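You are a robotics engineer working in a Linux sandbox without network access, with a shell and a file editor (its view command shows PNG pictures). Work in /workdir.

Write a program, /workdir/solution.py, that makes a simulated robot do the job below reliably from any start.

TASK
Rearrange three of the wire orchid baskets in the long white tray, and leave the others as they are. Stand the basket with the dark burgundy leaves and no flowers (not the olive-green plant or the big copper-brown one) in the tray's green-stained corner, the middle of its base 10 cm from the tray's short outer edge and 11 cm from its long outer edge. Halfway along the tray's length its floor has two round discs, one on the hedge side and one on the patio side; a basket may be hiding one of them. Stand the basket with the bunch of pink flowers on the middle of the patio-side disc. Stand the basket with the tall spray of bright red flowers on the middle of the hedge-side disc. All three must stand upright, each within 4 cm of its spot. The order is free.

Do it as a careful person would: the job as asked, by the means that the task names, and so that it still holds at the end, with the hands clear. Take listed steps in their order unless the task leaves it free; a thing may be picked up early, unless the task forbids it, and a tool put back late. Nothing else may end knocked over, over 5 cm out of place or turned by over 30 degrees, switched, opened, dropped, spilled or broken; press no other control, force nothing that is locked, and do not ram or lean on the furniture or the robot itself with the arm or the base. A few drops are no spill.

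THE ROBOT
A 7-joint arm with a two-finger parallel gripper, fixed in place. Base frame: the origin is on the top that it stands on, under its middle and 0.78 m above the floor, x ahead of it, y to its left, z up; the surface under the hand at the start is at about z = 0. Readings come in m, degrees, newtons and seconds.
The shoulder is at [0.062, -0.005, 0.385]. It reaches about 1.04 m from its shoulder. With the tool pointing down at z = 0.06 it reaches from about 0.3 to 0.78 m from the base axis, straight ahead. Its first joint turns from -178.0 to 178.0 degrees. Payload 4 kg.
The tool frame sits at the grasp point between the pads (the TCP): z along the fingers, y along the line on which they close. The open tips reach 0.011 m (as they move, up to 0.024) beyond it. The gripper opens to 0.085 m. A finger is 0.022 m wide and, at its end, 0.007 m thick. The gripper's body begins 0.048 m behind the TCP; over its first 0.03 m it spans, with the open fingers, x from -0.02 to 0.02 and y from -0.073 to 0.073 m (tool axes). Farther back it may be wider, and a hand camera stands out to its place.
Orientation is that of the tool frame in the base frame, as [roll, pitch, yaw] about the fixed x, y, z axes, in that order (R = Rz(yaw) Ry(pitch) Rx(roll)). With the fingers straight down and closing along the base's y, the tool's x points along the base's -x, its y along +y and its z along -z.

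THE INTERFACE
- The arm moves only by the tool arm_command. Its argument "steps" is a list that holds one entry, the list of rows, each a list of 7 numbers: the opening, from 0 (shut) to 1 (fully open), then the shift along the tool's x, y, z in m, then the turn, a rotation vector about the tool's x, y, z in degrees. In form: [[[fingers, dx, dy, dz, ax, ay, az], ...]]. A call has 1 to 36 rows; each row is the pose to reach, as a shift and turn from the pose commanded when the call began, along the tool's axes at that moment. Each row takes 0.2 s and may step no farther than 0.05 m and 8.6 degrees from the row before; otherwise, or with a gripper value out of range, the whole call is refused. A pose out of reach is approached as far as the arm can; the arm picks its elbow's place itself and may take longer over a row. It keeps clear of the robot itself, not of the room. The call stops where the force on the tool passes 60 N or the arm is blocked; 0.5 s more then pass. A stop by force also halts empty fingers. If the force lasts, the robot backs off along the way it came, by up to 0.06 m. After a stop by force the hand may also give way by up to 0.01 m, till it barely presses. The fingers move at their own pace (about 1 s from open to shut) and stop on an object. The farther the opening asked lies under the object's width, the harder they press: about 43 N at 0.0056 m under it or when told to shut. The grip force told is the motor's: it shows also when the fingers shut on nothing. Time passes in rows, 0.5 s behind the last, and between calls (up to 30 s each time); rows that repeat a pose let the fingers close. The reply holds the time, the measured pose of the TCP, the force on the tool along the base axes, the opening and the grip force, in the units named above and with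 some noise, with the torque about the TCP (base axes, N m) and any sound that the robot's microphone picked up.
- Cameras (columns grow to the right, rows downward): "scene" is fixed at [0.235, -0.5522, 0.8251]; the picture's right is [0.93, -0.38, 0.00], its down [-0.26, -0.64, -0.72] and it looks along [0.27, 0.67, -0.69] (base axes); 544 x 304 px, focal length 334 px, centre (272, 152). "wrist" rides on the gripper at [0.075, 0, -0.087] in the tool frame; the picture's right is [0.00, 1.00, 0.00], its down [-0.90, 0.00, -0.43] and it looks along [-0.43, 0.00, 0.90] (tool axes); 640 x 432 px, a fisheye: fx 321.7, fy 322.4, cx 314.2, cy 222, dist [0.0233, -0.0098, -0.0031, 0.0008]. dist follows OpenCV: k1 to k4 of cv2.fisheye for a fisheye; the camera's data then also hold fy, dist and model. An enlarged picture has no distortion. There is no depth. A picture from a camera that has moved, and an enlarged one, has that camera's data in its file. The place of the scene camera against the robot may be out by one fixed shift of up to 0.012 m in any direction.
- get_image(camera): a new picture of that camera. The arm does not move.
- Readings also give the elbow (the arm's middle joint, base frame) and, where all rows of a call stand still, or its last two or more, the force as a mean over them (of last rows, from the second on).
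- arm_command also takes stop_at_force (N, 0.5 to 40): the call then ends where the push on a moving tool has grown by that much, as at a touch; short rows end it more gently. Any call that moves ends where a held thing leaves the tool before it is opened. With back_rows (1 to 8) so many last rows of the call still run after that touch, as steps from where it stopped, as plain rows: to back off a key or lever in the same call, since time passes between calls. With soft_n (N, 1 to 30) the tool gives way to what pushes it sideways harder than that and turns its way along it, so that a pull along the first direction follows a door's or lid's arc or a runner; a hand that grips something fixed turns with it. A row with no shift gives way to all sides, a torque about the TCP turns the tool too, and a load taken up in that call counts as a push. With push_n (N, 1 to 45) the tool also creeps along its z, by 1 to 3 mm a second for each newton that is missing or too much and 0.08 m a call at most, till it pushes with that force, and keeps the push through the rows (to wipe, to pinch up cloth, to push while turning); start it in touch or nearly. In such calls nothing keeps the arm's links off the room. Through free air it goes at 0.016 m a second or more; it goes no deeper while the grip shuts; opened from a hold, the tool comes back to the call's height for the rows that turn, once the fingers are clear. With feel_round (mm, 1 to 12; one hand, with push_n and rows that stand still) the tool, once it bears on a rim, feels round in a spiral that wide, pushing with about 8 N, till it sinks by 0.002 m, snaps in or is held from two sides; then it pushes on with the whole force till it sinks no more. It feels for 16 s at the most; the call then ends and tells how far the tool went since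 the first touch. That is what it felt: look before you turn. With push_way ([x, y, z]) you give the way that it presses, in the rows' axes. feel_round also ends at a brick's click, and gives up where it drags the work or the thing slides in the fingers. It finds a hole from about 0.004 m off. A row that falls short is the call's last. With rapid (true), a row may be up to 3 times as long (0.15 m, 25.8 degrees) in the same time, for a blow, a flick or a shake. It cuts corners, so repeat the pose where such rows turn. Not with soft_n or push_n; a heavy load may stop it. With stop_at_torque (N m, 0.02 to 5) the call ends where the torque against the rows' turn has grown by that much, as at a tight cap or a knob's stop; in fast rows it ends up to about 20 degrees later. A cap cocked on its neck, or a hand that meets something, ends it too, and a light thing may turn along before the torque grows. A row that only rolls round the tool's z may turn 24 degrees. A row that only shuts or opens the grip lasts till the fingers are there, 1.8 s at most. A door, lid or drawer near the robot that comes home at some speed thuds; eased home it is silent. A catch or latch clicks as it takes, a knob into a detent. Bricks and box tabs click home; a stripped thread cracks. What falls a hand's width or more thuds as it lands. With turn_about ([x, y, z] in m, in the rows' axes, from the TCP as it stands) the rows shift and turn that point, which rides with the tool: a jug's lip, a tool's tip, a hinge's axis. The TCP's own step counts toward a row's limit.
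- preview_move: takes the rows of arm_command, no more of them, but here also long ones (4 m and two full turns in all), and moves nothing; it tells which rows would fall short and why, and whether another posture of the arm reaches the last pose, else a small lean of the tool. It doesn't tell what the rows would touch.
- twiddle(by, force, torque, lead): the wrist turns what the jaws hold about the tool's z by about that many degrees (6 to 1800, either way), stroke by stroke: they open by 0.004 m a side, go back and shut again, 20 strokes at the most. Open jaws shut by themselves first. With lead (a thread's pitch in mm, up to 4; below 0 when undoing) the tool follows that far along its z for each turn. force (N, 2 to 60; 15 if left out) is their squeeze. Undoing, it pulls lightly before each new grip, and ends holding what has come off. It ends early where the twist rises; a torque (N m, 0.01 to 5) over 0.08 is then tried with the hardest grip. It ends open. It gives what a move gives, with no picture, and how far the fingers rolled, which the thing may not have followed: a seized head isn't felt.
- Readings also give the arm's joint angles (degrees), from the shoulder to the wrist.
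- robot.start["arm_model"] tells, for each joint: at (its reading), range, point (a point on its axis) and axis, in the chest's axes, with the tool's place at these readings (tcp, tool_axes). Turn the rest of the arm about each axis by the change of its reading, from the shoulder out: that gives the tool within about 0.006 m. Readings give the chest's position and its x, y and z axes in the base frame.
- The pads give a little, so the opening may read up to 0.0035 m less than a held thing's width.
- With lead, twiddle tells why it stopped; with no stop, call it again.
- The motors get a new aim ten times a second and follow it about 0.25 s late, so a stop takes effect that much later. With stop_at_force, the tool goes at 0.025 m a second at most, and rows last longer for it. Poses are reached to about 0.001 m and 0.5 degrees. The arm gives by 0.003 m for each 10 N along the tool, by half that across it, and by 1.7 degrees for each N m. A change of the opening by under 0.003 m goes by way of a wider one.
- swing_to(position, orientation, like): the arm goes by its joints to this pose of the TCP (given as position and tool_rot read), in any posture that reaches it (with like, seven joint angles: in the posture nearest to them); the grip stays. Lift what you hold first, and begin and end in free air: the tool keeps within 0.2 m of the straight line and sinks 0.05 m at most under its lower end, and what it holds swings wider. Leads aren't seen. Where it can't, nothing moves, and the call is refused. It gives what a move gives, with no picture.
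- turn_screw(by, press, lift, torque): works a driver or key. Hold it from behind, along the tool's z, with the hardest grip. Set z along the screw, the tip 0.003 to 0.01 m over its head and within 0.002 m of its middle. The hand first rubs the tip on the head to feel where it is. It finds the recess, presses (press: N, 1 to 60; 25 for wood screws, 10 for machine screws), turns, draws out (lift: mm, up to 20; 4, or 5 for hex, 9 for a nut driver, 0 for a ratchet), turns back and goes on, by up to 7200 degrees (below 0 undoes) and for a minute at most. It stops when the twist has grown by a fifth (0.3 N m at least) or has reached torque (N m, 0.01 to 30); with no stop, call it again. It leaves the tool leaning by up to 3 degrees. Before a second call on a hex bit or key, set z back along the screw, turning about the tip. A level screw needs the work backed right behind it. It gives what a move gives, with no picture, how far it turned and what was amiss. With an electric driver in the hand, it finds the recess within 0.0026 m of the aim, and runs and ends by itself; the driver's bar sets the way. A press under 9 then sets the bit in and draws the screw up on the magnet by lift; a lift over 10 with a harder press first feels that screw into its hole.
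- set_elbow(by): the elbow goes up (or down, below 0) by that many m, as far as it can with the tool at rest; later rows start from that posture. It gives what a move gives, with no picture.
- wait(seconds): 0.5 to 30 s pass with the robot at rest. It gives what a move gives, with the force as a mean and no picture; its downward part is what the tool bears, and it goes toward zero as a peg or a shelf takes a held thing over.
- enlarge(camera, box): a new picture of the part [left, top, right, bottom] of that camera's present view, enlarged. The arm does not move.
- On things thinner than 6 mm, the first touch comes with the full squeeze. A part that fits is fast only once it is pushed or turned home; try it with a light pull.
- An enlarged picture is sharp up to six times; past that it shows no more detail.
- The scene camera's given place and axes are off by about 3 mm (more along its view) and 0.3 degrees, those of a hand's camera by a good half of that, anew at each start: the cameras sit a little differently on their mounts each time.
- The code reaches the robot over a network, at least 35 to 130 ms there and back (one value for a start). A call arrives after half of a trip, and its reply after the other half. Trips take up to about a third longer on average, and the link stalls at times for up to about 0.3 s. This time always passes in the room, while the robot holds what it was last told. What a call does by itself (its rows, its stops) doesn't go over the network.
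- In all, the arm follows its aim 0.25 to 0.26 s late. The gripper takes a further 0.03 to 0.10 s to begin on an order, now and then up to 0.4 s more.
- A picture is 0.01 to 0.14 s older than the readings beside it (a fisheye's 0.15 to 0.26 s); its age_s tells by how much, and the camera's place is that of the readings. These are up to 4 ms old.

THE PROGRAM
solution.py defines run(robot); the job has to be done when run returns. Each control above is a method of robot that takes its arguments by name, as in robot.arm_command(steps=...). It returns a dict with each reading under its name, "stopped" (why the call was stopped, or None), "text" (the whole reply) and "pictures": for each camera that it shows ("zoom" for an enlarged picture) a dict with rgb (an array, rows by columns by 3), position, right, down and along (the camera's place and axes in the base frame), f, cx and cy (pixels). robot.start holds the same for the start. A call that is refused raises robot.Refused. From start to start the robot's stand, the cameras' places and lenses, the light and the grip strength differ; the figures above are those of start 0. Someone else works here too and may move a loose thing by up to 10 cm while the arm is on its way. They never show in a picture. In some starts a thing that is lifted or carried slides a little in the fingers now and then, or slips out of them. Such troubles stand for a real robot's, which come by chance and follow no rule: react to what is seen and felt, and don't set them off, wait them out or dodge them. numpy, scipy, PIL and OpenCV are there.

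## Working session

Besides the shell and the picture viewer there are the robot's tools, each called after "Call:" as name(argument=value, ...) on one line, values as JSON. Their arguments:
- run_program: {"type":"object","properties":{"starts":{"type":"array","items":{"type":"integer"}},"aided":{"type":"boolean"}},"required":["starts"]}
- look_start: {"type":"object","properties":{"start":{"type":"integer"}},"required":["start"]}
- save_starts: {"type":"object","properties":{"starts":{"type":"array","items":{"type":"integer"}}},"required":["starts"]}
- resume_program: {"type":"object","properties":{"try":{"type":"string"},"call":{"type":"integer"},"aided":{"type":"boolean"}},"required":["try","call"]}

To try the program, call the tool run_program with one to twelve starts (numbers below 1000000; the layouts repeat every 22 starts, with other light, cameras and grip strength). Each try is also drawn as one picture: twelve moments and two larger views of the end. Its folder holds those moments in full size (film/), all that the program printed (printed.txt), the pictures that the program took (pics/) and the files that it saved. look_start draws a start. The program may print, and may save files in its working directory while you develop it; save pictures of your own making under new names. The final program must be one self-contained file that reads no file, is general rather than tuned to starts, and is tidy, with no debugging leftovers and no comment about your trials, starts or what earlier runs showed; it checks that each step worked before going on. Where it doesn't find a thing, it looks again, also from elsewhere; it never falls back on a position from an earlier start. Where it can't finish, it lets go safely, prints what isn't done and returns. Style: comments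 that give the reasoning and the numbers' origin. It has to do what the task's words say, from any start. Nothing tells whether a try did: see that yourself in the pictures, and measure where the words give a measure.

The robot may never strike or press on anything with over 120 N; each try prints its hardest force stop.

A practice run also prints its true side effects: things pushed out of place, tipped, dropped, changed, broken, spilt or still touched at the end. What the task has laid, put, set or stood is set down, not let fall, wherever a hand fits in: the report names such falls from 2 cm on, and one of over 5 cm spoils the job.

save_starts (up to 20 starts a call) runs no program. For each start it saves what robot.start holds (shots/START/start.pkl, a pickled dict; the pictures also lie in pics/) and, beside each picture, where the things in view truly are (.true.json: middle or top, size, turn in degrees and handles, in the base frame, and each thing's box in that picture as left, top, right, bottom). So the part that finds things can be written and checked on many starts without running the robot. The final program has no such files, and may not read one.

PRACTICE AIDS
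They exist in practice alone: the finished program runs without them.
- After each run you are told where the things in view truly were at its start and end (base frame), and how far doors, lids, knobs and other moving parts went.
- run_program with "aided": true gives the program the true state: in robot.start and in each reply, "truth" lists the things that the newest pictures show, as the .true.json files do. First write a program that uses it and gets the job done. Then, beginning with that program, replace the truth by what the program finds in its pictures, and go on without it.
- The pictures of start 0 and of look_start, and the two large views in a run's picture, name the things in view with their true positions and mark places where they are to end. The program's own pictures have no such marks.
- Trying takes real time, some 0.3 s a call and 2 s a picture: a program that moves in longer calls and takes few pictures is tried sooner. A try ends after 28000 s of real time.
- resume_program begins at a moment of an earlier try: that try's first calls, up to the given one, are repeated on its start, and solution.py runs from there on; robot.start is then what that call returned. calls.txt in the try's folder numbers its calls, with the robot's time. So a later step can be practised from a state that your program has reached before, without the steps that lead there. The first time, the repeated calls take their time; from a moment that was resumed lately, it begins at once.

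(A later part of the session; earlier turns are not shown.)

Call:
run_program(starts=[101,202,303,404,505,606])

```text
start 101: the program ran to its end; ended at 344 s after 232 calls; force stops 0; side effects: none; picture: runs/020_start101/film.png
truly, at the start (base frame, m): burgundy orchid basket middle [0.597, 0.093, 0.143], turned -102.0 degrees; green tray corner top [0.315, -0.18, 0.005], turned -135.0 degrees; red velvet basket middle [0.825, 0.041, 0.134], turned -127.0 degrees; middle back tray disc top [0.713, -0.025, 0.014], turned -135.0 degrees; rose skirt basket middle [0.735, 0.243, 0.134], turned -132.0 degrees; middle front tray disc top [0.597, 0.093, 0.014], turned -135.0 degrees; dalmatian label middle [0.603, 0.122, 0.163], turned to -0.1 degrees (shut -35.0, open 50.0); burgundy orchid middle [0.579, 0.111, 0.103], turned -102.0 degrees; plant tray middle [0.666, 0.05, 0.028], turned -135.0 degrees; lava crumb middle [0.372, -0.224, 0.008], turned 75.0 degrees; red velvet label middle [0.83, 0.007, 0.15], turned to -0.1 degrees (shut -35.0, open 50.0); long orchid leaf middle [0.262, -0.391, 0.253], turned to -0.0 degrees (shut -60.0, open 70.0); rose skirt label middle [0.729, 0.22, 0.15], turned to -0.0 degrees (shut -35.0, open 50.0); long orchid leaf middle [0.246, -0.394, 0.219], turned to -0.0 degrees (shut -60.0, open 70.0); red velvet orchid middle [0.826, 0.052, 0.149], turned -127.0 degrees; long orchid leaf middle [0.215, -0.397, 0.223], turned to 0.0 degrees (shut -60.0, open 70.0)
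truly, at the end (base frame, m): burgundy orchid basket middle [0.311, -0.176, 0.134], turned -135.0 degrees; green tray corner top [0.315, -0.18, 0.005], turned -135.0 degrees; red velvet basket middle [0.71, -0.02, 0.143], turned -126.0 degrees; middle back tray disc top [0.713, -0.025, 0.014], turned -135.0 degrees; rose skirt basket middle [0.596, 0.093, 0.143], turned -129.0 degrees; middle front tray disc top [0.597, 0.093, 0.014], turned -135.0 degrees; red velvet label middle [0.717, -0.052, 0.158], turned to -2.4 degrees (shut -35.0, open 50.0); rose skirt label middle [0.592, 0.07, 0.158], turned to -1.0 degrees (shut -35.0, open 50.0); dalmatian label middle [0.33, -0.156, 0.153], turned to -2.0 degrees (shut -35.0, open 50.0); red velvet orchid middle [0.711, -0.009, 0.158], turned -125.0 degrees; rose skirt orchid middle [0.585, 0.115, 0.085], turned -129.0 degrees; plant tray middle [0.666, 0.05, 0.028], turned -135.0 degrees; burgundy orchid middle [0.306, -0.151, 0.094], turned -135.0 degrees; long orchid leaf middle [0.262, -0.391, 0.253], turned to -0.0 degrees (shut -60.0, open 70.0)
truly, parts that move: dalmatian label turns from -35 (shut) to 50 (open) degrees: -0.1 at the start, -2 to -0.1 on the way, -2 at the end; red velvet label turns from -35 (shut) to 50 (open) degrees: -0.1 at the start, -2.4 to -0.1 on the way, -2.4 at the end; long orchid leaf turns from -60 (shut) to 70 (open) degrees: -0 at the start, -0 to -0 on the way, -0 at the end; rose skirt label turns from -35 (shut) to 50 (open) degrees: -0 at the start, -1 to -0 on the way, -1 at the end; long orchid leaf turns from -60 (shut) to 70 (open) degrees: -0 at the start, -0 to -0 on the way, -0 at the end; long orchid leaf turns from -60 (shut) to 70 (open) degrees: 0 at the start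, 0 to 0 on the way, 0 at the end; long orchid leaf turns from -60 (shut) to 70 (open) degrees: -0 at the start, -0 to -0 on the way, -0 at the end; long orchid leaf turns from -60 (shut) to 70 (open) degrees: -0 at the start, -0 to -0 on the way, -0 at the end
Looking again: the basket slipped out of the pinch.
Looking again: no basket that is still to be moved is both in sight and free to go.
All three stand upright; from their spots: burgundy 2 mm, pink 3 mm, red 7 mm

start 202: the program ran to its end; ended at 360 s after 245 calls; force stops 0; side effects: none; picture: runs/020_start202/film.png
truly, at the start (base frame, m): burgundy orchid basket middle [0.597, 0.093, 0.143], turned -102.0 degrees; green tray corner top [0.315, -0.18, 0.005], turned -135.0 degrees; red velvet basket middle [0.825, 0.041, 0.134], turned -127.0 degrees; middle back tray disc top [0.713, -0.025, 0.014], turned -135.0 degrees; rose skirt basket middle [0.735, 0.243, 0.134], turned -132.0 degrees; middle front tray disc top [0.597, 0.093, 0.014], turned -135.0 degrees; dalmatian label middle [0.603, 0.122, 0.163], turned to -0.1 degrees (shut -35.0, open 50.0); long orchid leaf middle [0.262, -0.391, 0.253], turned to -0.0 degrees (shut -60.0, open 70.0); lava crumb middle [0.372, -0.224, 0.008], turned 75.0 degrees; long orchid leaf middle [0.246, -0.394, 0.219], turned to -0.0 degrees (shut -60.0, open 70.0); burgundy orchid middle [0.579, 0.111, 0.103], turned -102.0 degrees; long orchid leaf middle [0.215, -0.397, 0.223], turned to 0.0 degrees (shut -60.0, open 70.0); long orchid leaf middle [0.183, -0.379, 0.269], turned to -0.0 degrees (shut -60.0, open 70.0); red velvet label middle [0.83, 0.007, 0.15], turned to -0.1 degrees (shut -35.0, open 50.0); long orchid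 leaf middle [0.227, -0.413, 0.187], turned to 0.0 degrees (shut -60.0, open 70.0); plant tray middle [0.666, 0.05, 0.028], turned -135.0 degrees
truly, at the end (base frame, m): burgundy orchid basket middle [0.315, -0.18, 0.134], turned -130.0 degrees; red velvet basket middle [0.709, -0.032, 0.143], turned -124.0 degrees; middle back tray disc top [0.713, -0.025, 0.014], turned -135.0 degrees; rose skirt basket middle [0.595, 0.091, 0.143], turned -132.0 degrees; middle front tray disc top [0.597, 0.093, 0.014], turned -135.0 degrees; red velvet label middle [0.716, -0.065, 0.159], turned to -0.9 degrees (shut -35.0, open 50.0); rose skirt label middle [0.589, 0.069, 0.159], turned to -0.8 degrees (shut -35.0, open 50.0); dalmatian label middle [0.331, -0.158, 0.153], turned to -2.8 degrees (shut -35.0, open 50.0); red velvet orchid middle [0.709, -0.02, 0.158], turned -124.0 degrees; rose skirt orchid middle [0.585, 0.114, 0.085], turned -132.0 degrees; plant tray middle [0.666, 0.05, 0.028], turned -135.0 degrees; burgundy orchid middle [0.307, -0.156, 0.094], turned -130.0 degrees; long orchid leaf middle [0.262, -0.391, 0.253], turned to -0.0 degrees (shut -60.0, open 70.0); golden fan label middle [0.832, 0.181, 0.15], turned to -0.0 degrees (shut -35.0, open 50.0)
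truly, parts that move: dalmatian label turns from -35 (shut) to 50 (open) degrees: -0.1 at the start, -2.8 to -0.1 on the way, -2.8 at the end; long orchid leaf turns from -60 (shut) to 70 (open) degrees: -0 at the start, -0 to -0 on the way, -0 at the end; long orchid leaf turns from -60 (shut) to 70 (open) degrees: -0 at the start, -0 to -0 on the way, -0 at the end; long orchid leaf turns from -60 (shut) to 70 (open) degrees: 0 at the start, 0 to 0 on the way, 0 at the end; long orchid leaf turns from -60 (shut) to 70 (open) degrees: -0 at the start, -0 to -0 on the way, -0 at the end; red velvet label turns from -35 (shut) to 50 (open) degrees: -0.1 at the start, -0.9 to -0.1 on the way, -0.9 at the end; long orchid leaf turns from -60 (shut) to 70 (open) degrees: 0 at the start, 0 to 0 on the way, 0 at the end; long orchid leaf turns from -60 (shut) to 70 (open) degrees: 0 at the start, 0 to 0 on the way, 0 at the end
All three stand upright; from their spots: burgundy 3 mm, pink 0 mm, red 6 mm

start 303: the program ran to its end; ended at 274 s after 186 calls; force stops 0; side effects: none; picture: runs/020_start303/film.png
truly, at the start (base frame, m): burgundy orchid basket middle [0.597, 0.093, 0.143], turned -102.0 degrees; green tray corner top [0.315, -0.18, 0.005], turned -135.0 degrees; red velvet basket middle [0.825, 0.041, 0.134], turned -127.0 degrees; middle back tray disc top [0.713, -0.025, 0.014], turned -135.0 degrees; rose skirt basket middle [0.735, 0.243, 0.134], turned -132.0 degrees; middle front tray disc top [0.597, 0.093, 0.014], turned -135.0 degrees; dalmatian label middle [0.603, 0.122, 0.163], turned to -0.1 degrees (shut -35.0, open 50.0); burgundy orchid middle [0.579, 0.111, 0.103], turned -102.0 degrees; plant tray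 middle [0.666, 0.05, 0.028], turned -135.0 degrees; red velvet label middle [0.83, 0.007, 0.15], turned to -0.1 degrees (shut -35.0, open 50.0); lava crumb middle [0.372, -0.224, 0.008], turned 75.0 degrees; rose skirt label middle [0.729, 0.22, 0.15], turned to -0.0 degrees (shut -35.0, open 50.0); red velvet orchid middle [0.826, 0.052, 0.149], turned -127.0 degrees; long orchid leaf middle [0.262, -0.391, 0.253], turned to -0.0 degrees (shut -60.0, open 70.0); golden fan label middle [0.832, 0.181, 0.15], turned to -0.0 degrees (shut -35.0, open 50.0); long orchid leaf middle [0.246, -0.394, 0.219], turned to -0.0 degrees (shut -60.0, open 70.0)
truly, at the end (base frame, m): burgundy orchid basket middle [0.311, -0.176, 0.134], turned -135.0 degrees; green tray corner top [0.315, -0.18, 0.005], turned -135.0 degrees; red velvet basket middle [0.708, -0.022, 0.143], turned -125.0 degrees; middle back tray disc top [0.713, -0.025, 0.014], turned -135.0 degrees; rose skirt basket middle [0.596, 0.092, 0.143], turned -132.0 degrees; middle front tray disc top [0.597, 0.093, 0.014], turned -135.0 degrees; red velvet label middle [0.715, -0.055, 0.159], turned to -1.4 degrees (shut -35.0, open 50.0); rose skirt label middle [0.59, 0.07, 0.159], turned to -0.7 degrees (shut -35.0, open 50.0); dalmatian label middle [0.33, -0.156, 0.153], turned to -1.8 degrees (shut -35.0, open 50.0); red velvet orchid middle [0.708, -0.011, 0.158], turned -124.0 degrees; rose skirt orchid middle [0.585, 0.115, 0.085], turned -132.0 degrees; plant tray middle [0.666, 0.05, 0.028], turned -135.0 degrees; golden fan label middle [0.832, 0.181, 0.15], turned to -0.0 degrees (shut -35.0, open 50.0); burgundy orchid middle [0.305, -0.151, 0.094], turned -135.0 degrees
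truly, parts that move: dalmatian label turns from -35 (shut) to 50 (open) degrees: -0.1 at the start, -1.8 to -0.1 on the way, -1.8 at the end; red velvet label turns from -35 (shut) to 50 (open) degrees: -0.1 at the start, -1.4 to -0.1 on the way, -1.4 at the end; rose skirt label turns from -35 (shut) to 50 (open) degrees: -0 at the start, -0.7 to -0 on the way, -0.7 at the end; long orchid leaf turns from -60 (shut) to 70 (open) degrees: -0 at the start, -0 to -0 on the way, -0 at the end; golden fan label turns from -35 (shut) to 50 (open) degrees: -0 at the start, -0 to -0 on the way, -0 at the end; long orchid leaf turns from -60 (shut) to 70 (open) degrees: -0 at the start, -0 to -0 on the way, -0 at the end; long orchid leaf turns from -60 (shut) to 70 (open) degrees: -0 at the start, -0 to -0 on the way, -0 at the end; long orchid leaf turns from -60 (shut) to 70 (open) degrees: 0 at the start, 0 to 0 on the way, 0 at the end
All three stand upright; from their spots: burgundy 4 mm, pink 3 mm, red 6 mm

start 404: the program ran to its end; ended at 281 s after 189 calls; force stops 0; side effects: none; picture: runs/020_start404/film.png
truly, at the start (base frame, m): burgundy orchid basket middle [0.633, 0.128, 0.143], turned -102.0 degrees; green tray corner top [0.35, -0.145, 0.005], turned -135.0 degrees; red velvet basket middle [0.86, 0.076, 0.134], turned -127.0 degrees; middle back tray disc top [0.748, 0.01, 0.014], turned -135.0 degrees; rose skirt basket middle [0.771, 0.279, 0.134], turned -132.0 degrees; middle front tray disc top [0.633, 0.128, 0.014], turned -135.0 degrees; long orchid leaf middle [0.297, -0.356, 0.253], turned to -0.0 degrees (shut -60.0, open 70.0); long orchid leaf middle [0.281, -0.358, 0.219], turned to -0.0 degrees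 (shut -60.0, open 70.0); long orchid leaf middle [0.25, -0.362, 0.223], turned to 0.0 degrees (shut -60.0, open 70.0); long orchid leaf middle [0.218, -0.344, 0.269], turned to -0.0 degrees (shut -60.0, open 70.0); long orchid leaf middle [0.263, -0.378, 0.187], turned to 0.0 degrees (shut -60.0, open 70.0); long orchid leaf middle [0.233, -0.374, 0.22], turned to 0.0 degrees (shut -60.0, open 70.0); long orchid leaf middle [0.3, -0.457, 0.291], turned to 0.0 degrees (shut -60.0, open 70.0); long orchid leaf middle [0.272, -0.453, 0.205], turned to 0.1 degrees (shut -60.0, open 70.0); long orchid leaf middle [0.261, -0.468, 0.276], turned to 0.1 degrees (shut -60.0, open 70.0); long orchid leaf middle [0.29, -0.477, 0.199], turned to 0.1 degrees (shut -60.0, open 70.0)
truly, at the end (base frame, m): burgundy orchid basket middle [0.347, -0.14, 0.134], turned -136.0 degrees; red velvet basket middle [0.747, 0.004, 0.143], turned -125.0 degrees; middle back tray disc top [0.748, 0.01, 0.014], turned -135.0 degrees; rose skirt basket middle [0.63, 0.128, 0.143], turned -132.0 degrees; middle front tray disc top [0.633, 0.128, 0.014], turned -135.0 degrees; red velvet label middle [0.754, -0.028, 0.159], turned to -0.9 degrees (shut -35.0, open 50.0); rose skirt label middle [0.624, 0.105, 0.159], turned to -0.8 degrees (shut -35.0, open 50.0); dalmatian label middle [0.366, -0.121, 0.153], turned to -2.7 degrees (shut -35.0, open 50.0); red velvet orchid middle [0.747, 0.016, 0.158], turned -125.0 degrees; rose skirt orchid middle [0.62, 0.151, 0.085], turned -132.0 degrees; plant tray middle [0.701, 0.085, 0.028], turned -135.0 degrees; burgundy orchid middle [0.342, -0.115, 0.094], turned -136.0 degrees; golden fan label middle [0.868, 0.216, 0.15], turned to -0.0 degrees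 (shut -35.0, open 50.0); long orchid leaf middle [0.297, -0.356, 0.253], turned to -0.0 degrees (shut -60.0, open 70.0)
truly, parts that move: long orchid leaf turns from -60 (shut) to 70 (open) degrees: -0 at the start, -0 to -0 on the way, -0 at the end; long orchid leaf turns from -60 (shut) to 70 (open) degrees: -0 at the start, -0 to -0 on the way, -0 at the end; long orchid leaf turns from -60 (shut) to 70 (open) degrees: 0 at the start, 0 to 0 on the way, 0 at the end; long orchid leaf turns from -60 (shut) to 70 (open) degrees: -0 at the start, -0 to -0 on the way, -0 at the end; long orchid leaf turns from -60 (shut) to 70 (open) degrees: 0 at the start, 0 to 0 on the way, 0 at the end; long orchid leaf turns from -60 (shut) to 70 (open) degrees: 0 at the start, 0 to 0 on the way, 0 at the end; long orchid leaf turns from -60 (shut) to 70 (open) degrees: 0 at the start, 0 to 0 on the way, 0 at the end; long orchid leaf turns from -60 (shut) to 70 (open) degrees: 0.1 at the start, 0.1 to 0.1 on the way, 0.1 at the end
All three stand upright; from their spots: burgundy 3 mm, pink 4 mm, red 5 mm

start 505: the program ran to its end; ended at 331 s after 227 calls; force stops 0; side effects: none; picture: runs/020_start505/film.png
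truly, at the start (base frame, m): burgundy orchid basket middle [0.633, 0.128, 0.143], turned -102.0 degrees; green tray corner top [0.35, -0.145, 0.005], turned -135.0 degrees; red velvet basket middle [0.86, 0.076, 0.134], turned -127.0 degrees; middle back tray disc top [0.748, 0.01, 0.014], turned -135.0 degrees; rose skirt basket middle [0.771, 0.279, 0.134], turned -132.0 degrees; middle front tray disc top [0.633, 0.128, 0.014], turned -135.0 degrees; long orchid leaf middle [0.297, -0.356, 0.253], turned to -0.0 degrees (shut -60.0, open 70.0); long orchid leaf middle [0.281, -0.358, 0.219], turned to -0.0 degrees (shut -60.0, open 70.0); long orchid leaf middle [0.3, -0.457, 0.291], turned to 0.0 degrees (shut -60.0, open 70.0); long orchid leaf middle [0.25, -0.362, 0.223], turned to 0.0 degrees (shut -60.0, open 70.0); long orchid leaf middle [0.218, -0.344, 0.269], turned to -0.0 degrees (shut -60.0, open 70.0); long orchid leaf middle [0.263, -0.378, 0.187], turned to 0.0 degrees (shut -60.0, open 70.0); long orchid leaf middle [0.233, -0.374, 0.22], turned to 0.0 degrees (shut -60.0, open 70.0); long orchid leaf middle [0.261, -0.468, 0.276], turned to 0.1 degrees (shut -60.0, open 70.0); long orchid leaf middle [0.272, -0.453, 0.205], turned to 0.1 degrees (shut -60.0, open 70.0); long orchid leaf middle [0.29, -0.477, 0.199], turned to 0.1 degrees (shut -60.0, open 70.0)
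truly, at the end (base frame, m): burgundy orchid basket middle [0.349, -0.138, 0.134], turned -144.0 degrees; red velvet basket middle [0.748, 0.01, 0.143], turned -126.0 degrees; rose skirt basket middle [0.627, 0.125, 0.143], turned -132.0 degrees; red velvet label middle [0.754, -0.023, 0.159], turned to -0.8 degrees (shut -35.0, open 50.0); rose skirt label middle [0.622, 0.106, 0.158], turned to -4.2 degrees (shut -35.0, open 50.0); dalmatian label middle [0.371, -0.121, 0.153], turned to -1.9 degrees (shut -35.0, open 50.0); red velvet orchid middle [0.749, 0.022, 0.158], turned -126.0 degrees; rose skirt orchid middle [0.617, 0.148, 0.085], turned -132.0 degrees; plant tray middle [0.701, 0.085, 0.028], turned -135.0 degrees; burgundy orchid middle [0.349, -0.113, 0.094], turned -144.0 degrees; golden fan label middle [0.868, 0.216, 0.15], turned to -0.0 degrees (shut -35.0, open 50.0); long orchid leaf middle [0.297, -0.356, 0.253], turned to -0.0 degrees (shut -60.0, open 70.0)
truly, parts that move: long orchid leaf turns from -60 (shut) to 70 (open) degrees: -0 at the start, -0 to -0 on the way, -0 at the end; long orchid leaf turns from -60 (shut) to 70 (open) degrees: -0 at the start, -0 to -0 on the way, -0 at the end; long orchid leaf turns from -60 (shut) to 70 (open) degrees: 0 at the start, 0 to 0 on the way, 0 at the end; long orchid leaf turns from -60 (shut) to 70 (open) degrees: 0 at the start, 0 to 0 on the way, 0 at the end; long orchid leaf turns from -60 (shut) to 70 (open) degrees: -0 at the start, -0 to -0 on the way, -0 at the end; long orchid leaf turns from -60 (shut) to 70 (open) degrees: 0 at the start, 0 to 0 on the way, 0 at the end; long orchid leaf turns from -60 (shut) to 70 (open) degrees: 0 at the start, 0 to 0 on the way, 0 at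 the end; long orchid leaf turns from -60 (shut) to 70 (open) degrees: 0.1 at the start, 0.1 to 0.1 on the way, 0.1 at the end
All three stand upright; from their spots: burgundy 5 mm, pink 4 mm, red 1 mm

start 606: the program ran to its end; ended at 315 s after 220 calls; force stops 0; side effects: none; picture: runs/020_start606/film.png
truly, at the start (base frame, m): burgundy orchid basket middle [0.668, 0.163, 0.143], turned -102.0 degrees; green tray corner top [0.385, -0.11, 0.005], turned -135.0 degrees; red velvet basket middle [0.896, 0.111, 0.134], turned -127.0 degrees; middle back tray disc top [0.783, 0.045, 0.014], turned -135.0 degrees; rose skirt basket middle [0.806, 0.314, 0.134], turned -132.0 degrees; middle front tray disc top [0.668, 0.163, 0.014], turned -135.0 degrees; dalmatian label middle [0.673, 0.193, 0.163], turned to -0.1 degrees (shut -35.0, open 50.0); burgundy orchid middle [0.65, 0.182, 0.103], turned -102.0 degrees; plant tray middle [0.736, 0.121, 0.028], turned -135.0 degrees; long orchid leaf middle [0.332, -0.321, 0.253], turned to -0.0 degrees (shut -60.0, open 70.0)
truly, at the end (base frame, m): burgundy orchid basket middle [0.38, -0.106, 0.134], turned -136.0 degrees; green tray corner top [0.385, -0.11, 0.005], turned -135.0 degrees; red velvet basket middle [0.779, 0.043, 0.143], turned -128.0 degrees; middle back tray disc top [0.783, 0.045, 0.014], turned -135.0 degrees; rose skirt basket middle [0.666, 0.16, 0.143], turned -132.0 degrees; middle front tray disc top [0.668, 0.163, 0.014], turned -135.0 degrees; red velvet label middle [0.785, 0.013, 0.158], turned to -2.9 degrees (shut -35.0, open 50.0); rose skirt label middle [0.66, 0.138, 0.158], turned to -1.1 degrees (shut -35.0, open 50.0); dalmatian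 label middle [0.399, -0.086, 0.153], turned to -2.3 degrees (shut -35.0, open 50.0); red velvet orchid middle [0.78, 0.055, 0.158], turned -128.0 degrees; rose skirt orchid middle [0.656, 0.183, 0.085], turned -132.0 degrees; plant tray middle [0.736, 0.121, 0.028], turned -135.0 degrees; golden fan label middle [0.903, 0.252, 0.15], turned to -0.0 degrees (shut -35.0, open 50.0); burgundy orchid middle [0.375, -0.081, 0.094], turned -136.0 degrees
truly, parts that move: dalmatian label turns from -35 (shut) to 50 (open) degrees: -0.1 at the start, -2.3 to -0.1 on the way, -2.3 at the end; long orchid leaf turns from -60 (shut) to 70 (open) degrees: -0 at the start, -0 to -0 on the way, -0 at the end; long orchid leaf turns from -60 (shut) to 70 (open) degrees: -0 at the start, -0 to -0 on the way, -0 at the end; long orchid leaf turns from -60 (shut) to 70 (open) degrees: -0 at the start, -0 to -0 on the way, -0 at the end; long orchid leaf turns from -60 (shut) to 70 (open) degrees: -0 at the start, -0 to -0 on the way, -0 at the end; long orchid leaf turns from -60 (shut) to 70 (open) degrees: 0 at the start, 0 to 0 on the way, 0 at the end; long orchid leaf turns from -60 (shut) to 70 (open) degrees: 0 at the start, 0 to 0 on the way, 0 at the end; long orchid leaf turns from -60 (shut) to 70 (open) degrees: 0 at the start, 0 to 0 on the way, 0 at the end
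Looking again: the basket slipped out of the pinch.
All three stand upright; from their spots: burgundy 4 mm, pink 4 mm, red 4 mm
```

```bash
cd /workdir && md5sum solution.py dev/main.py && wc -l solution.py && ls runs | tail -20
```

```text
b648e9b972f44b4dff81b3870a1e364c  solution.py
b648e9b972f44b4dff81b3870a1e364c  dev/main.py
967 solution.py
015_start9
016_start14
017_start10
017_start14
017_start3
018_start15
018_start16
018_start17
018_start18
018_start19
018_start20
019_start17
019_start19
019_start3
020_start101
020_start202
020_start303
020_start404
020_start505
020_start606
```

```bash
cd /workdir && sed -n 1,420p solution.py
```

```text
"""Stand three of the wire orchid baskets on their spots in the long white tray.

Everything is found with the wrist camera: wire models of the tray and of a
basket are laid over the lines in pictures from several places, and the baskets
are told apart by leaves and flowers. A basket is pinched by the bow on top of
its hanger, carried just above the tray's floor and set down by touch. The tray
is surveyed anew before every move, so a basket that slipped, or that someone
shifted, is simply taken again from where it now stands.

Lengths are in m, angles in degrees, forces in N, all in the base frame.
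"""
import cv2
import numpy as np
from scipy.optimize import linear_sum_assignment
from scipy.spatial import cKDTree
from scipy.spatial.transform import Rotation

# The tray as measured; u runs along it and v across it, from its middle.
TRAY_HALF = np.array([0.5, 0.2])
RIM_Z, CORNER_RADIUS = 0.05, 0.05
FLOOR_Z, DISC_Z, DISC_RADIUS = 0.005, 0.014, 0.043
DISCS = np.array([(-0.018, 0.078), (-0.020, -0.086),      # the pair halfway along
                  (-0.323, 0.080), (-0.330, -0.084), (0.307, 0.082), (0.309, -0.080)])
CORNER_INSET = np.array([0.10, 0.11])                     # from the task's words

# A basket as measured, from the knot where its four hanger wires meet. The bow
# above the knot has four upright loops, one along each diagonal.
KNOT_HEIGHT, RIM_DROP, FOOT_HALF = 0.224, 0.16, 0.036
LOOP_TIP, LOOP_RISE = 0.031, 0.005
CAGE_DROP = [0.008, 0.02, 0.04, 0.06, 0.08, 0.10, 0.12, 0.14, 0.16, 0.224]
CAGE_RADIUS = [0.004, 0.009, 0.020, 0.031, 0.042, 0.051, 0.058, 0.0615, 0.063, 0.05]
WEIGHT = 3.6

# The robot: from its description, and the wrist's place from its arm model.
FULL_OPENING = 0.085
CAMERA_IN_TOOL = np.array([0.075, 0, -0.087])
CAMERA_AXES = np.array([[0, 1, 0], [-0.903, 0, -0.430], [-0.430, 0, 0.903]])
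SHOULDER, WRIST_BACK = np.array([0.06, 0, 0.385]), 0.31
WRIST_RANGE = (0.30, 0.705)      # from the shoulder; leaves the elbow some bend each way
ELBOW_UP = [0, 10, 0, 80, 0, 55, 0]

TRAVEL_Z = 0.38                  # the tallest flowers end at about 0.30
RUN_IN = 0.09                    # the last stretch to a bow is along the fingers
CARRY_Z = DISC_Z + 0.014         # of the foot: clears the discs, yet a slip is a short fall
GOOD_ENOUGH = 0.02               # half of the task's tolerance
ROUNDS = 12                      # three moves and a check, with room for mishaps
ORDER = ("burgundy", "pink", "red")
UP = np.array([0.0, 0.0, 1.0])


class Trouble(Exception):
    """A step did not work out; the hand is to let go and the tray be looked at again."""


# ---------------------------------------------------------------- geometry

def level(heading):
    """Level unit vector(s) of a heading."""
    h = np.radians(heading)
    return np.stack([np.cos(h), np.sin(h), 0 * h], -1)


def bearing(point):
    return np.degrees(np.arctan2(point[1], point[0]))


def wrapped(angle, period=360):
    return (angle + period / 2) % period - period / 2


def grid(*axes):
    return np.stack(np.meshgrid(*axes, indexing="ij"), -1).reshape(-1, len(axes))


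def apart(a, b):
    """Distance in the plan."""
    return np.linalg.norm(np.asarray(a)[..., :2] - np.asarray(b)[..., :2], axis=-1)


def tool_axes(heading, tilt):
    """Fingers down, swung by tilt toward the heading; the camera is on the far side."""
    forward, t = level(heading), np.radians(tilt)
    x = np.cos(t) * forward + np.sin(t) * UP
    z = np.sin(t) * forward - np.cos(t) * UP
    return np.column_stack([x, np.cross(z, x), z])


def reachable(position, axes):
    wrist = position - WRIST_BACK * axes[:, 2]
    return WRIST_RANGE[0] < np.linalg.norm(wrist - SHOULDER) < WRIST_RANGE[1]


def segments(curves):
    """Polylines as an array of segments, [segment, end, xyz]."""
    return np.concatenate([np.stack([c[:-1], c[1:]], 1) for c in curves]).astype(np.float32)


def climb(score, start, spread, rounds=6):
    """Local maximum of a rough score: sample around the best guess and narrow down."""
    rng = np.random.default_rng(0)
    best, spread = np.array(start, float), np.array(spread, float)
    for _ in range(rounds):
        tries = best + rng.standard_normal((200, len(best))) * spread
        elite = tries[np.argsort(-score(tries))[:20]]
        best, spread = elite.mean(0), (spread + elite.std(0)) / 2
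    return best, score(best[None])[0]


def peaks(points, scores, gap, count):
    """Indices of the best scores, no two of their points nearer than gap."""
    scores, found = scores.copy(), []
    for _ in range(count):
        found.append(np.argmax(scores))
        scores[np.linalg.norm(points - points[found[-1]], axis=1) < gap] = -np.inf
    return found


# ---------------------------------------------------------------- pictures

class View:
    """An enlarged, and so undistorted, picture of the wrist camera."""

    def __init__(self, picture, opening):
        self.place = np.array(picture["position"], np.float32)
        self.axes = np.array([picture[k] for k in ("right", "down", "along")], np.float32)
        self.f, self.cx, self.cy = picture["f"], picture["cx"], picture["cy"]
        rgb = np.asarray(picture["rgb"], np.float32)
        # The logarithm makes a wire in the shade as plain as one in the sun.
        self.log = np.log(rgb.mean(2) + 25)
        self.free = ~self._hand(opening)
        self._lines = {}
        # The bright, unclipped greys are the tray: scale colours so that it is (1, 1, 1).
        low, high = rgb.min(2), rgb.max(2)
        grey = (low > np.percentile(low, 70)) & (high < 245) & (low > 0.7 * high)
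        cast = np.median(rgb[grey], 0) if grey.any() else np.ones(3)
        rgb = cv2.GaussianBlur(rgb, (0, 0), 0.8) * cast.mean() / cast
        self.rgb = (rgb / max(np.percentile(low, 97), 1)).astype(np.float32)

    def _hand(self, opening):
        """Pixels that show the gripper: rays that cross it at its front, middle or back."""
        rows, columns = np.indices(self.log.shape)
        rays = np.stack([(columns - self.cx) / self.f, (rows - self.cy) / self.f,
                         np.ones(rows.shape)], -1) @ CAMERA_AXES
        tips = 0.015 + 0.2 * (FULL_OPENING - opening)     # they advance as they shut
        hand = np.zeros(rows.shape, bool)
        for x in (0.014, 0, -0.014):
            length = (x - CAMERA_IN_TOOL[0]) / np.minimum(rays[..., 0], -1e-3)
            aside = np.abs(length * rays[..., 1]) - opening / 2
            z = length * rays[..., 2] + CAMERA_IN_TOOL[2]
            hand |= (z < tips) & (aside < 0.02 + 0.7 * (tips - z)) & ((aside > -0.003) | (z < -0.055))
        return hand

    def pixels(self, points):
        seen_from = self.axes @ np.asarray(points, np.float32).reshape(-1, 3).T - (self.axes @ self.place)[:, None]
        x, y, z = seen_from.reshape(3, *points.shape[:-1])
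        z = np.maximum(z, 1e-3)
        return self.cx + self.f * x / z, self.cy + self.f * y / z

    def read(self, image, column, row):
        """Values of an image at these pixels, and which of them the camera really sees."""
        height, width = self.log.shape
        inside = (column >= 0) & (column < width - 1) & (row >= 0) & (row < height - 1)
        index = np.where(inside, (row + 0.5).astype(np.int32) * width + (column + 0.5).astype(np.int32), 0)
        return image.reshape(height * width, *image.shape[2:])[index], inside & self.free.ravel()[index]

    def at(self, image, points):
        return self.read(image, *self.pixels(points))

    def sees(self, points):
        return self.at(self.free, points)[1]

    def colours(self, points):
        values, seen = self.at(self.rgb, points)
        return values[seen]

    def lines(self, blur):
        """Local line direction (structure tensor) as a complex number of twice its angle.

        White wire is lighter than the hedge but darker than the sunlit tray, so
        only its direction counts. The size is near 1 for any clear line, and
        falls off for brightness steps under about 5 %, which is the cameras' grain.
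        """
        key = round(2 * np.log2(max(blur, 0.7)))
        if key not in self._lines:
            wide = 2 ** (key / 2)
            fine = max(0.7, 0.4 * wide)
            gy, gx = np.gradient(cv2.GaussianBlur(self.log, (0, 0), fine))
            xx, yy, xy = (cv2.GaussianBlur(g, (0, 0), wide) for g in (gx * gx, gy * gy, gx * gy))
            self._lines[key] = ((yy - xx - 2j * xy) / (xx + yy + (0.02 / fine) ** 2)).astype(np.complex64)
        return self._lines[key]


def match(views, placed, poses, blur):
    """How well a wire model lies on lines of the pictures in each pose: 0 by chance, 1 at best.

    placed(poses) gives the model's segments; blur (m) is how far off a line may be.
    """
    scores = []
    for first in range(0, len(poses), 1000):
        wires = placed(poses[first:first + 1000])
        middle = wires.reshape(-1, 3)[::37].mean(0)
        total = count = 0
        for view in views:
            column, row = view.pixels(wires)
            dc, dr = column[..., 1] - column[..., 0], row[..., 1] - row[..., 0]
            lines = view.lines(view.f * blur / np.linalg.norm(middle - view.place))
            line, seen = view.read(lines, column[..., 0] + dc / 2, row[..., 0] + dr / 2)
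            along = (line.real * (dc * dc - dr * dr) + line.imag * 2 * dc * dr) / (dc * dc + dr * dr + 1e-6)
            total, count = total + (along * seen).sum(1), count + seen.sum(1)
        # A pose that is mostly out of sight must not win on the little that shows.
        scores.append(total / np.maximum(count, 0.8 * wires.shape[1]))
    return np.concatenate(scores)


def share(views, points, test):
    """The share of the colours seen at these points that pass test(red, green, blue)."""
    colours = np.concatenate([view.colours(points) for view in views])
    return test(*colours.T).mean() if len(colours) else 0.0


# ---------------------------------------------------------------- the tray

def tray_wires():
    """The rim's outer edge with its round corners, then the discs' edges."""
    corners = [np.r_[sign * (TRAY_HALF - CORNER_RADIUS), RIM_Z] + CORNER_RADIUS * level(90 * k + np.linspace(0, 90, 5))
               for k, sign in enumerate(np.array([(1, 1), (-1, 1), (-1, -1), (1, -1)]))]
    sides = [np.linspace(corners[k - 1][-1], corners[k][0], 17 if k % 2 else 13) for k in range(4)]
    return segments(corners + sides), segments([np.r_[disc, 0] + DISC_EDGE for disc in DISCS])


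def laid(poses, points):
    """Points of a flat thing's own frame for each pose (x, y, heading) of it."""
    turn = Rotation.from_euler("z", poses[:, 2:3], degrees=True).as_matrix().astype(np.float32)
    out = points.reshape(-1, 3).astype(np.float32) @ turn.transpose(0, 2, 1)
    out[..., :2] += poses[:, None, :2]
    return out.reshape(len(poses), *points.shape)


DISC_EDGE = DISC_RADIUS * level(np.arange(0, 361, 30)) + DISC_Z * UP
RIM_WIRES, DISC_WIRES = tray_wires()
TRAY_WIRES = np.concatenate([RIM_WIRES, DISC_WIRES])


def tray_match(views, poses, blur):
    return match(views, lambda p: laid(p, TRAY_WIRES), poses, blur)


def search_tray(view):
    """The tray's rough pose from one picture, anywhere within reach; None if it isn't there."""
    low, high = view.rgb.min(2), view.rgb.max(2)
    pale = (low > 0.2) & (low > 0.62 * high)              # white, also in the shade
    rim = RIM_WIRES[::3, 0] * [0.96, 0.9, 1]

    def paleness(poses):
        value, seen = view.at(pale, laid(poses, rim))
        return (value & seen).sum(1) / np.maximum(seen.sum(1), 0.7 * len(rim))

    poses = grid(np.arange(0.2, 1.0, 0.016), np.arange(-0.6, 0.6, 0.016), np.arange(0, 180, 2))
    poses = np.concatenate([part[paleness(part) > 0.65] for part in np.array_split(poses, 20)])
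    if not len(poses):
        return None
    poses = np.concatenate([poses, poses + [0, 0, 180]])  # the discs are not quite symmetric
    scores = tray_match([view], poses, 0.009) + paleness(poses)
    fits = []
    for index in peaks(poses * [1, 1, 0.006], scores, 0.04, 8):
        pose = poses[index]
        for blur in (0.005, 0.002):
            pose, score = climb(lambda p: tray_match([view], p, blur) + paleness(p), pose, [2 * blur, 2 * blur, 200 * blur])
        fits.append((score, pose))
    pose = max(fits, key=lambda fit: fit[0])[1]
    return pose if tray_match([view], pose[None], 0.002)[0] > 0.4 else None


class Tray:
    """The tray's pose and its discs, refined in a set of pictures."""

    def __init__(self, views, rough):
        self.pose, self.score = climb(lambda p: tray_match(views, p, 0.0015), rough, [0.008, 0.008, 0.5], 8)
        self.discs = self.point(DISCS, DISC_Z)
        # A disc that shows is taken where it is seen; a hidden one stays where the tray has it.
        edge = segments([DISC_EDGE])
        for disc in self.discs[:2]:
            pose, score = climb(lambda p: match(views, lambda q: laid(q, edge), p, 0.0015),
                                np.r_[disc[:2], 0], [0.006, 0.006, 0])
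            if score > 0.6:
                disc[:2] = pose[:2]

    def point(self, uv, z):
        uv = np.asarray(uv, float)
        return laid(self.pose[None], np.concatenate([uv, np.full(uv.shape[:-1] + (1,), z)], -1))[0].astype(float)

    def steady(self, foot):
        """Whether a foot there stands on the middle of a disc or clear of them all."""
        gap = apart(self.discs, foot).min()
        return gap < GOOD_ENOUGH or gap > DISC_RADIUS + FOOT_HALF * np.sqrt(2)

    def landmarks(self, views, feet):
        """Signs (u, v) of the green corner and sign of v on the hedge side; None if unclear."""
        signs = grid([-1, 1], [-1, 1])
        patch = grid(*[np.linspace(-0.04, 0.04, 17)] * 2)
        stain = []
        for sign in signs:
            middle = sign * (TRAY_HALF - CORNER_INSET)
            covered = any(apart(foot, self.point(middle, 0)) < 0.07 for foot in feet)
            # Algae are yellow-green, rust is red; a plant's leaves might pass for a stain.
            green = share(views, self.point(middle + patch, FLOOR_Z), lambda r, g, b: (g > 1.2 * b) & (r < 1.08 * g))
            stain.append(green * (0.2 if covered else 1))
        beside = grid(np.linspace(-0.3, 0.4, 30), np.linspace(0.05, 0.15, 6) + TRAY_HALF[1])
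        hedge = [share(views, self.point(beside * [1, side], RIM_Z), lambda r, g, b: (g > r) & (g > 1.2 * b))
                 for side in (-1, 1)]
        if max(stain) < max(0.05, 2 * sorted(stain)[-2]) or max(hedge) < max(0.2, 2 * min(hedge)):
            return None
        return signs[np.argmax(stain)], (-1, 1)[np.argmax(hedge)]

    def spots(self, corner, hedge):
        """Where each basket's foot is to stand."""
        uv = corner * (TRAY_HALF - CORNER_INSET)
        # On the very spot the foot would brush the next disc: go 8 mm clear of it,
        # which is halfway between that disc and the start of the end wall.
        disc = DISCS[np.argmin(apart(DISCS, uv))]
        uv[0] = corner[0] * max(abs(uv[0]), abs(disc[0]) + DISC_RADIUS + FOOT_HALF + 0.008)
        on_hedge_side = int(np.sign(DISCS[1, 1]) == hedge)
        return {"burgundy": self.point(uv, FLOOR_Z),
                "pink": self.discs[1 - on_hedge_side], "red": self.discs[on_hedge_side]}


# ---------------------------------------------------------------- the baskets
# A basket's shape is nine numbers: the knot's x, y, z; its turns about z, x and y;
# where the body hangs under the knot (the hangers are bent a little); the loops' reach.

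def basket_wires():
    """The bow's loops; then the hanger wires and the rim, whose sides bulge."""
    t = np.radians(np.arange(-150, 151, 25))
    loop = np.c_[LOOP_TIP - 0.0135 * (1 - np.cos(t)), LOOP_RISE + 0.0082 * np.sin(t)]
    drop = np.linspace(0.012, RIM_DROP, 16)
    hanger = np.c_[np.interp(drop, CAGE_DROP, CAGE_RADIUS), -drop]
    loops, hangers = ([c[:, :1] * level(h) + c[:, 1:] * UP for h in (45, 135, 225, 315)] for c in (loop, hanger))
    around = np.arange(0, 361, 15)
    rim = level(around) * (0.0575 - 0.0055 * np.cos(np.radians(4 * around)))[:, None] - RIM_DROP * UP
    return segments(loops), segments(hangers + [rim])


def basket_solid():
    """Points that fill a basket and its bow, for keeping things apart."""
    points = grid(*[np.arange(-0.063, 0.064, 0.009)] * 2, np.arange(-KNOT_HEIGHT, 0.036, 0.009))
    radius = np.where(points[:, 2] > -0.008, LOOP_TIP, np.interp(-points[:, 2], CAGE_DROP, CAGE_RADIUS))
    return points[(apart(points, [0, 0]) < radius) & (np.abs(points[:, :2]).max(1) < 0.055)]


BOW_WIRES, CAGE_WIRES = basket_wires()
ALL_WIRES = np.concatenate([BOW_WIRES, CAGE_WIRES])
TOP_WIRES = ALL_WIRES[ALL_WIRES[:, 1, 2] > -0.04]
SOLID = basket_solid()
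FOOT_CORNERS = grid([-FOOT_HALF, FOOT_HALF], [-FOOT_HALF, FOOT_HALF], [-KNOT_HEIGHT])
PLANT = np.array([p for p in grid(*[np.arange(-0.046, 0.047, 0.002)] * 2, [-RIM_DROP]) if apart(p, [0, 0]) < 0.046])


def shaped(shapes, points):
    """Points of the basket's own frame for each of these shapes."""
    x, y, z = points.reshape(-1, 3).T
    in_bow, hang = z > -0.005, np.clip(-z / RIM_DROP, 0, 1)
    turn = Rotation.from_euler("zxy", shapes[:, 3:6], degrees=True).as_matrix()
    # Each point is a sum of the basket's axes, the loops' extra reach, the bend and the knot.
    terms = np.concatenate([turn, turn[..., :2] * (shapes[:, 8, None, None] / LOOP_TIP - 1),
                            turn[..., :2] @ shapes[:, 6:8, None], shapes[:, :3, None]], 2)
    weights = np.c_[x, y, z, x * in_bow, y * in_bow, hang, np.ones(len(z))]
    placed = weights.astype(np.float32) @ terms.transpose(0, 2, 1).astype(np.float32)
    return placed.reshape(len(shapes), *points.shape)


def basket_match(views, wires, blur):
    return lambda shapes: match(views, lambda s: shaped(s, wires), shapes, blur)


class Basket:
    def __init__(self, shape, score):
        self.shape, self.score = shape, score
        self.knot, self.yaw = shape[:3], shape[3]
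        self.lean, self.bend = np.hypot(*shape[4:6]), np.hypot(*shape[6:8])
        self.turn = Rotation.from_euler("zxy", shape[3:6], degrees=True)
        corners = self.points(FOOT_CORNERS)
        self.foot, self.lowest = corners.mean(0), corners[:, 2].min()

    def points(self, own):
        return shaped(self.shape[None], own)[0].astype(float)

    def carried(self, before, after):
        """The basket once a hand that holds it has gone from one pose to another."""
        turn = Rotation.from_matrix(after[1] @ before[1].T)
        knot = after[0] + turn.apply(self.knot - before[0])
        return Basket(np.r_[knot, (turn * self.turn).as_euler("zxy", degrees=True), self.shape[6:]], self.score)

    def leaning(self, bend):
        """The same basket, with the body's offset beyond the hanger's own bend read as a lean."""
        if abs(self.bend - bend) < 0.01:                  # on a disc's edge it is 7 degrees, or 0.02
            return self
        excess = self.shape[6:8] * (1 - bend / max(self.bend, 1e-6))
        x, y, _ = np.degrees(self.turn.apply(np.r_[excess, 0]) / RIM_DROP)
        return Basket(np.r_[self.shape[:4], y, -x, self.shape[6:8] - excess, self.shape[8]], self.score)


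def fit_basket(views, body):
    """The basket whose body is about there: first its bow, then the cage under it."""
    # A bent hanger (0.02) and a foot on a disc's edge (0.04) put the knot this far aside.
    offsets = grid(*[np.arange(-0.06, 0.061, 0.004)] * 2)
    offsets = offsets[apart(offsets, [0, 0]) < 0.062]
    upright = grid(KNOT_HEIGHT + np.array([FLOOR_Z, DISC_Z]), range(0, 90, 10), [0], [0], [0], [0], [LOOP_TIP])
    shapes = np.c_[np.repeat(body[:2] + offsets, len(upright), 0), np.tile(upright, (len(offsets), 1))]
    fits = []
    for index in peaks(shapes[:, :2], basket_match(views, TOP_WIRES, 0.002)(shapes), 0.009, 4):
        shape, _ = climb(basket_match(views, TOP_WIRES, 0.0014), shapes[index],
                         [0.002, 0.002, 0.003, 4, 0, 0, 0.01, 0.01, 0], 5)
        hung = np.tile(shape, (len(offsets), 1))
        hung[:, 6:8] = offsets
        shape = hung[np.argmax(basket_match(views, CAGE_WIRES, 0.002)(hung))]
        fits.append(Basket(*climb(basket_match(views, ALL_WIRES, 0.0012), shape,
                                  [0.001, 0.001, 0.001, 2, 0, 0, 0.002, 0.002, 0.001])))
    return max(fits, key=lambda basket: basket.score - 5 * max(0, apart(basket.foot, body) - 0.03))
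```

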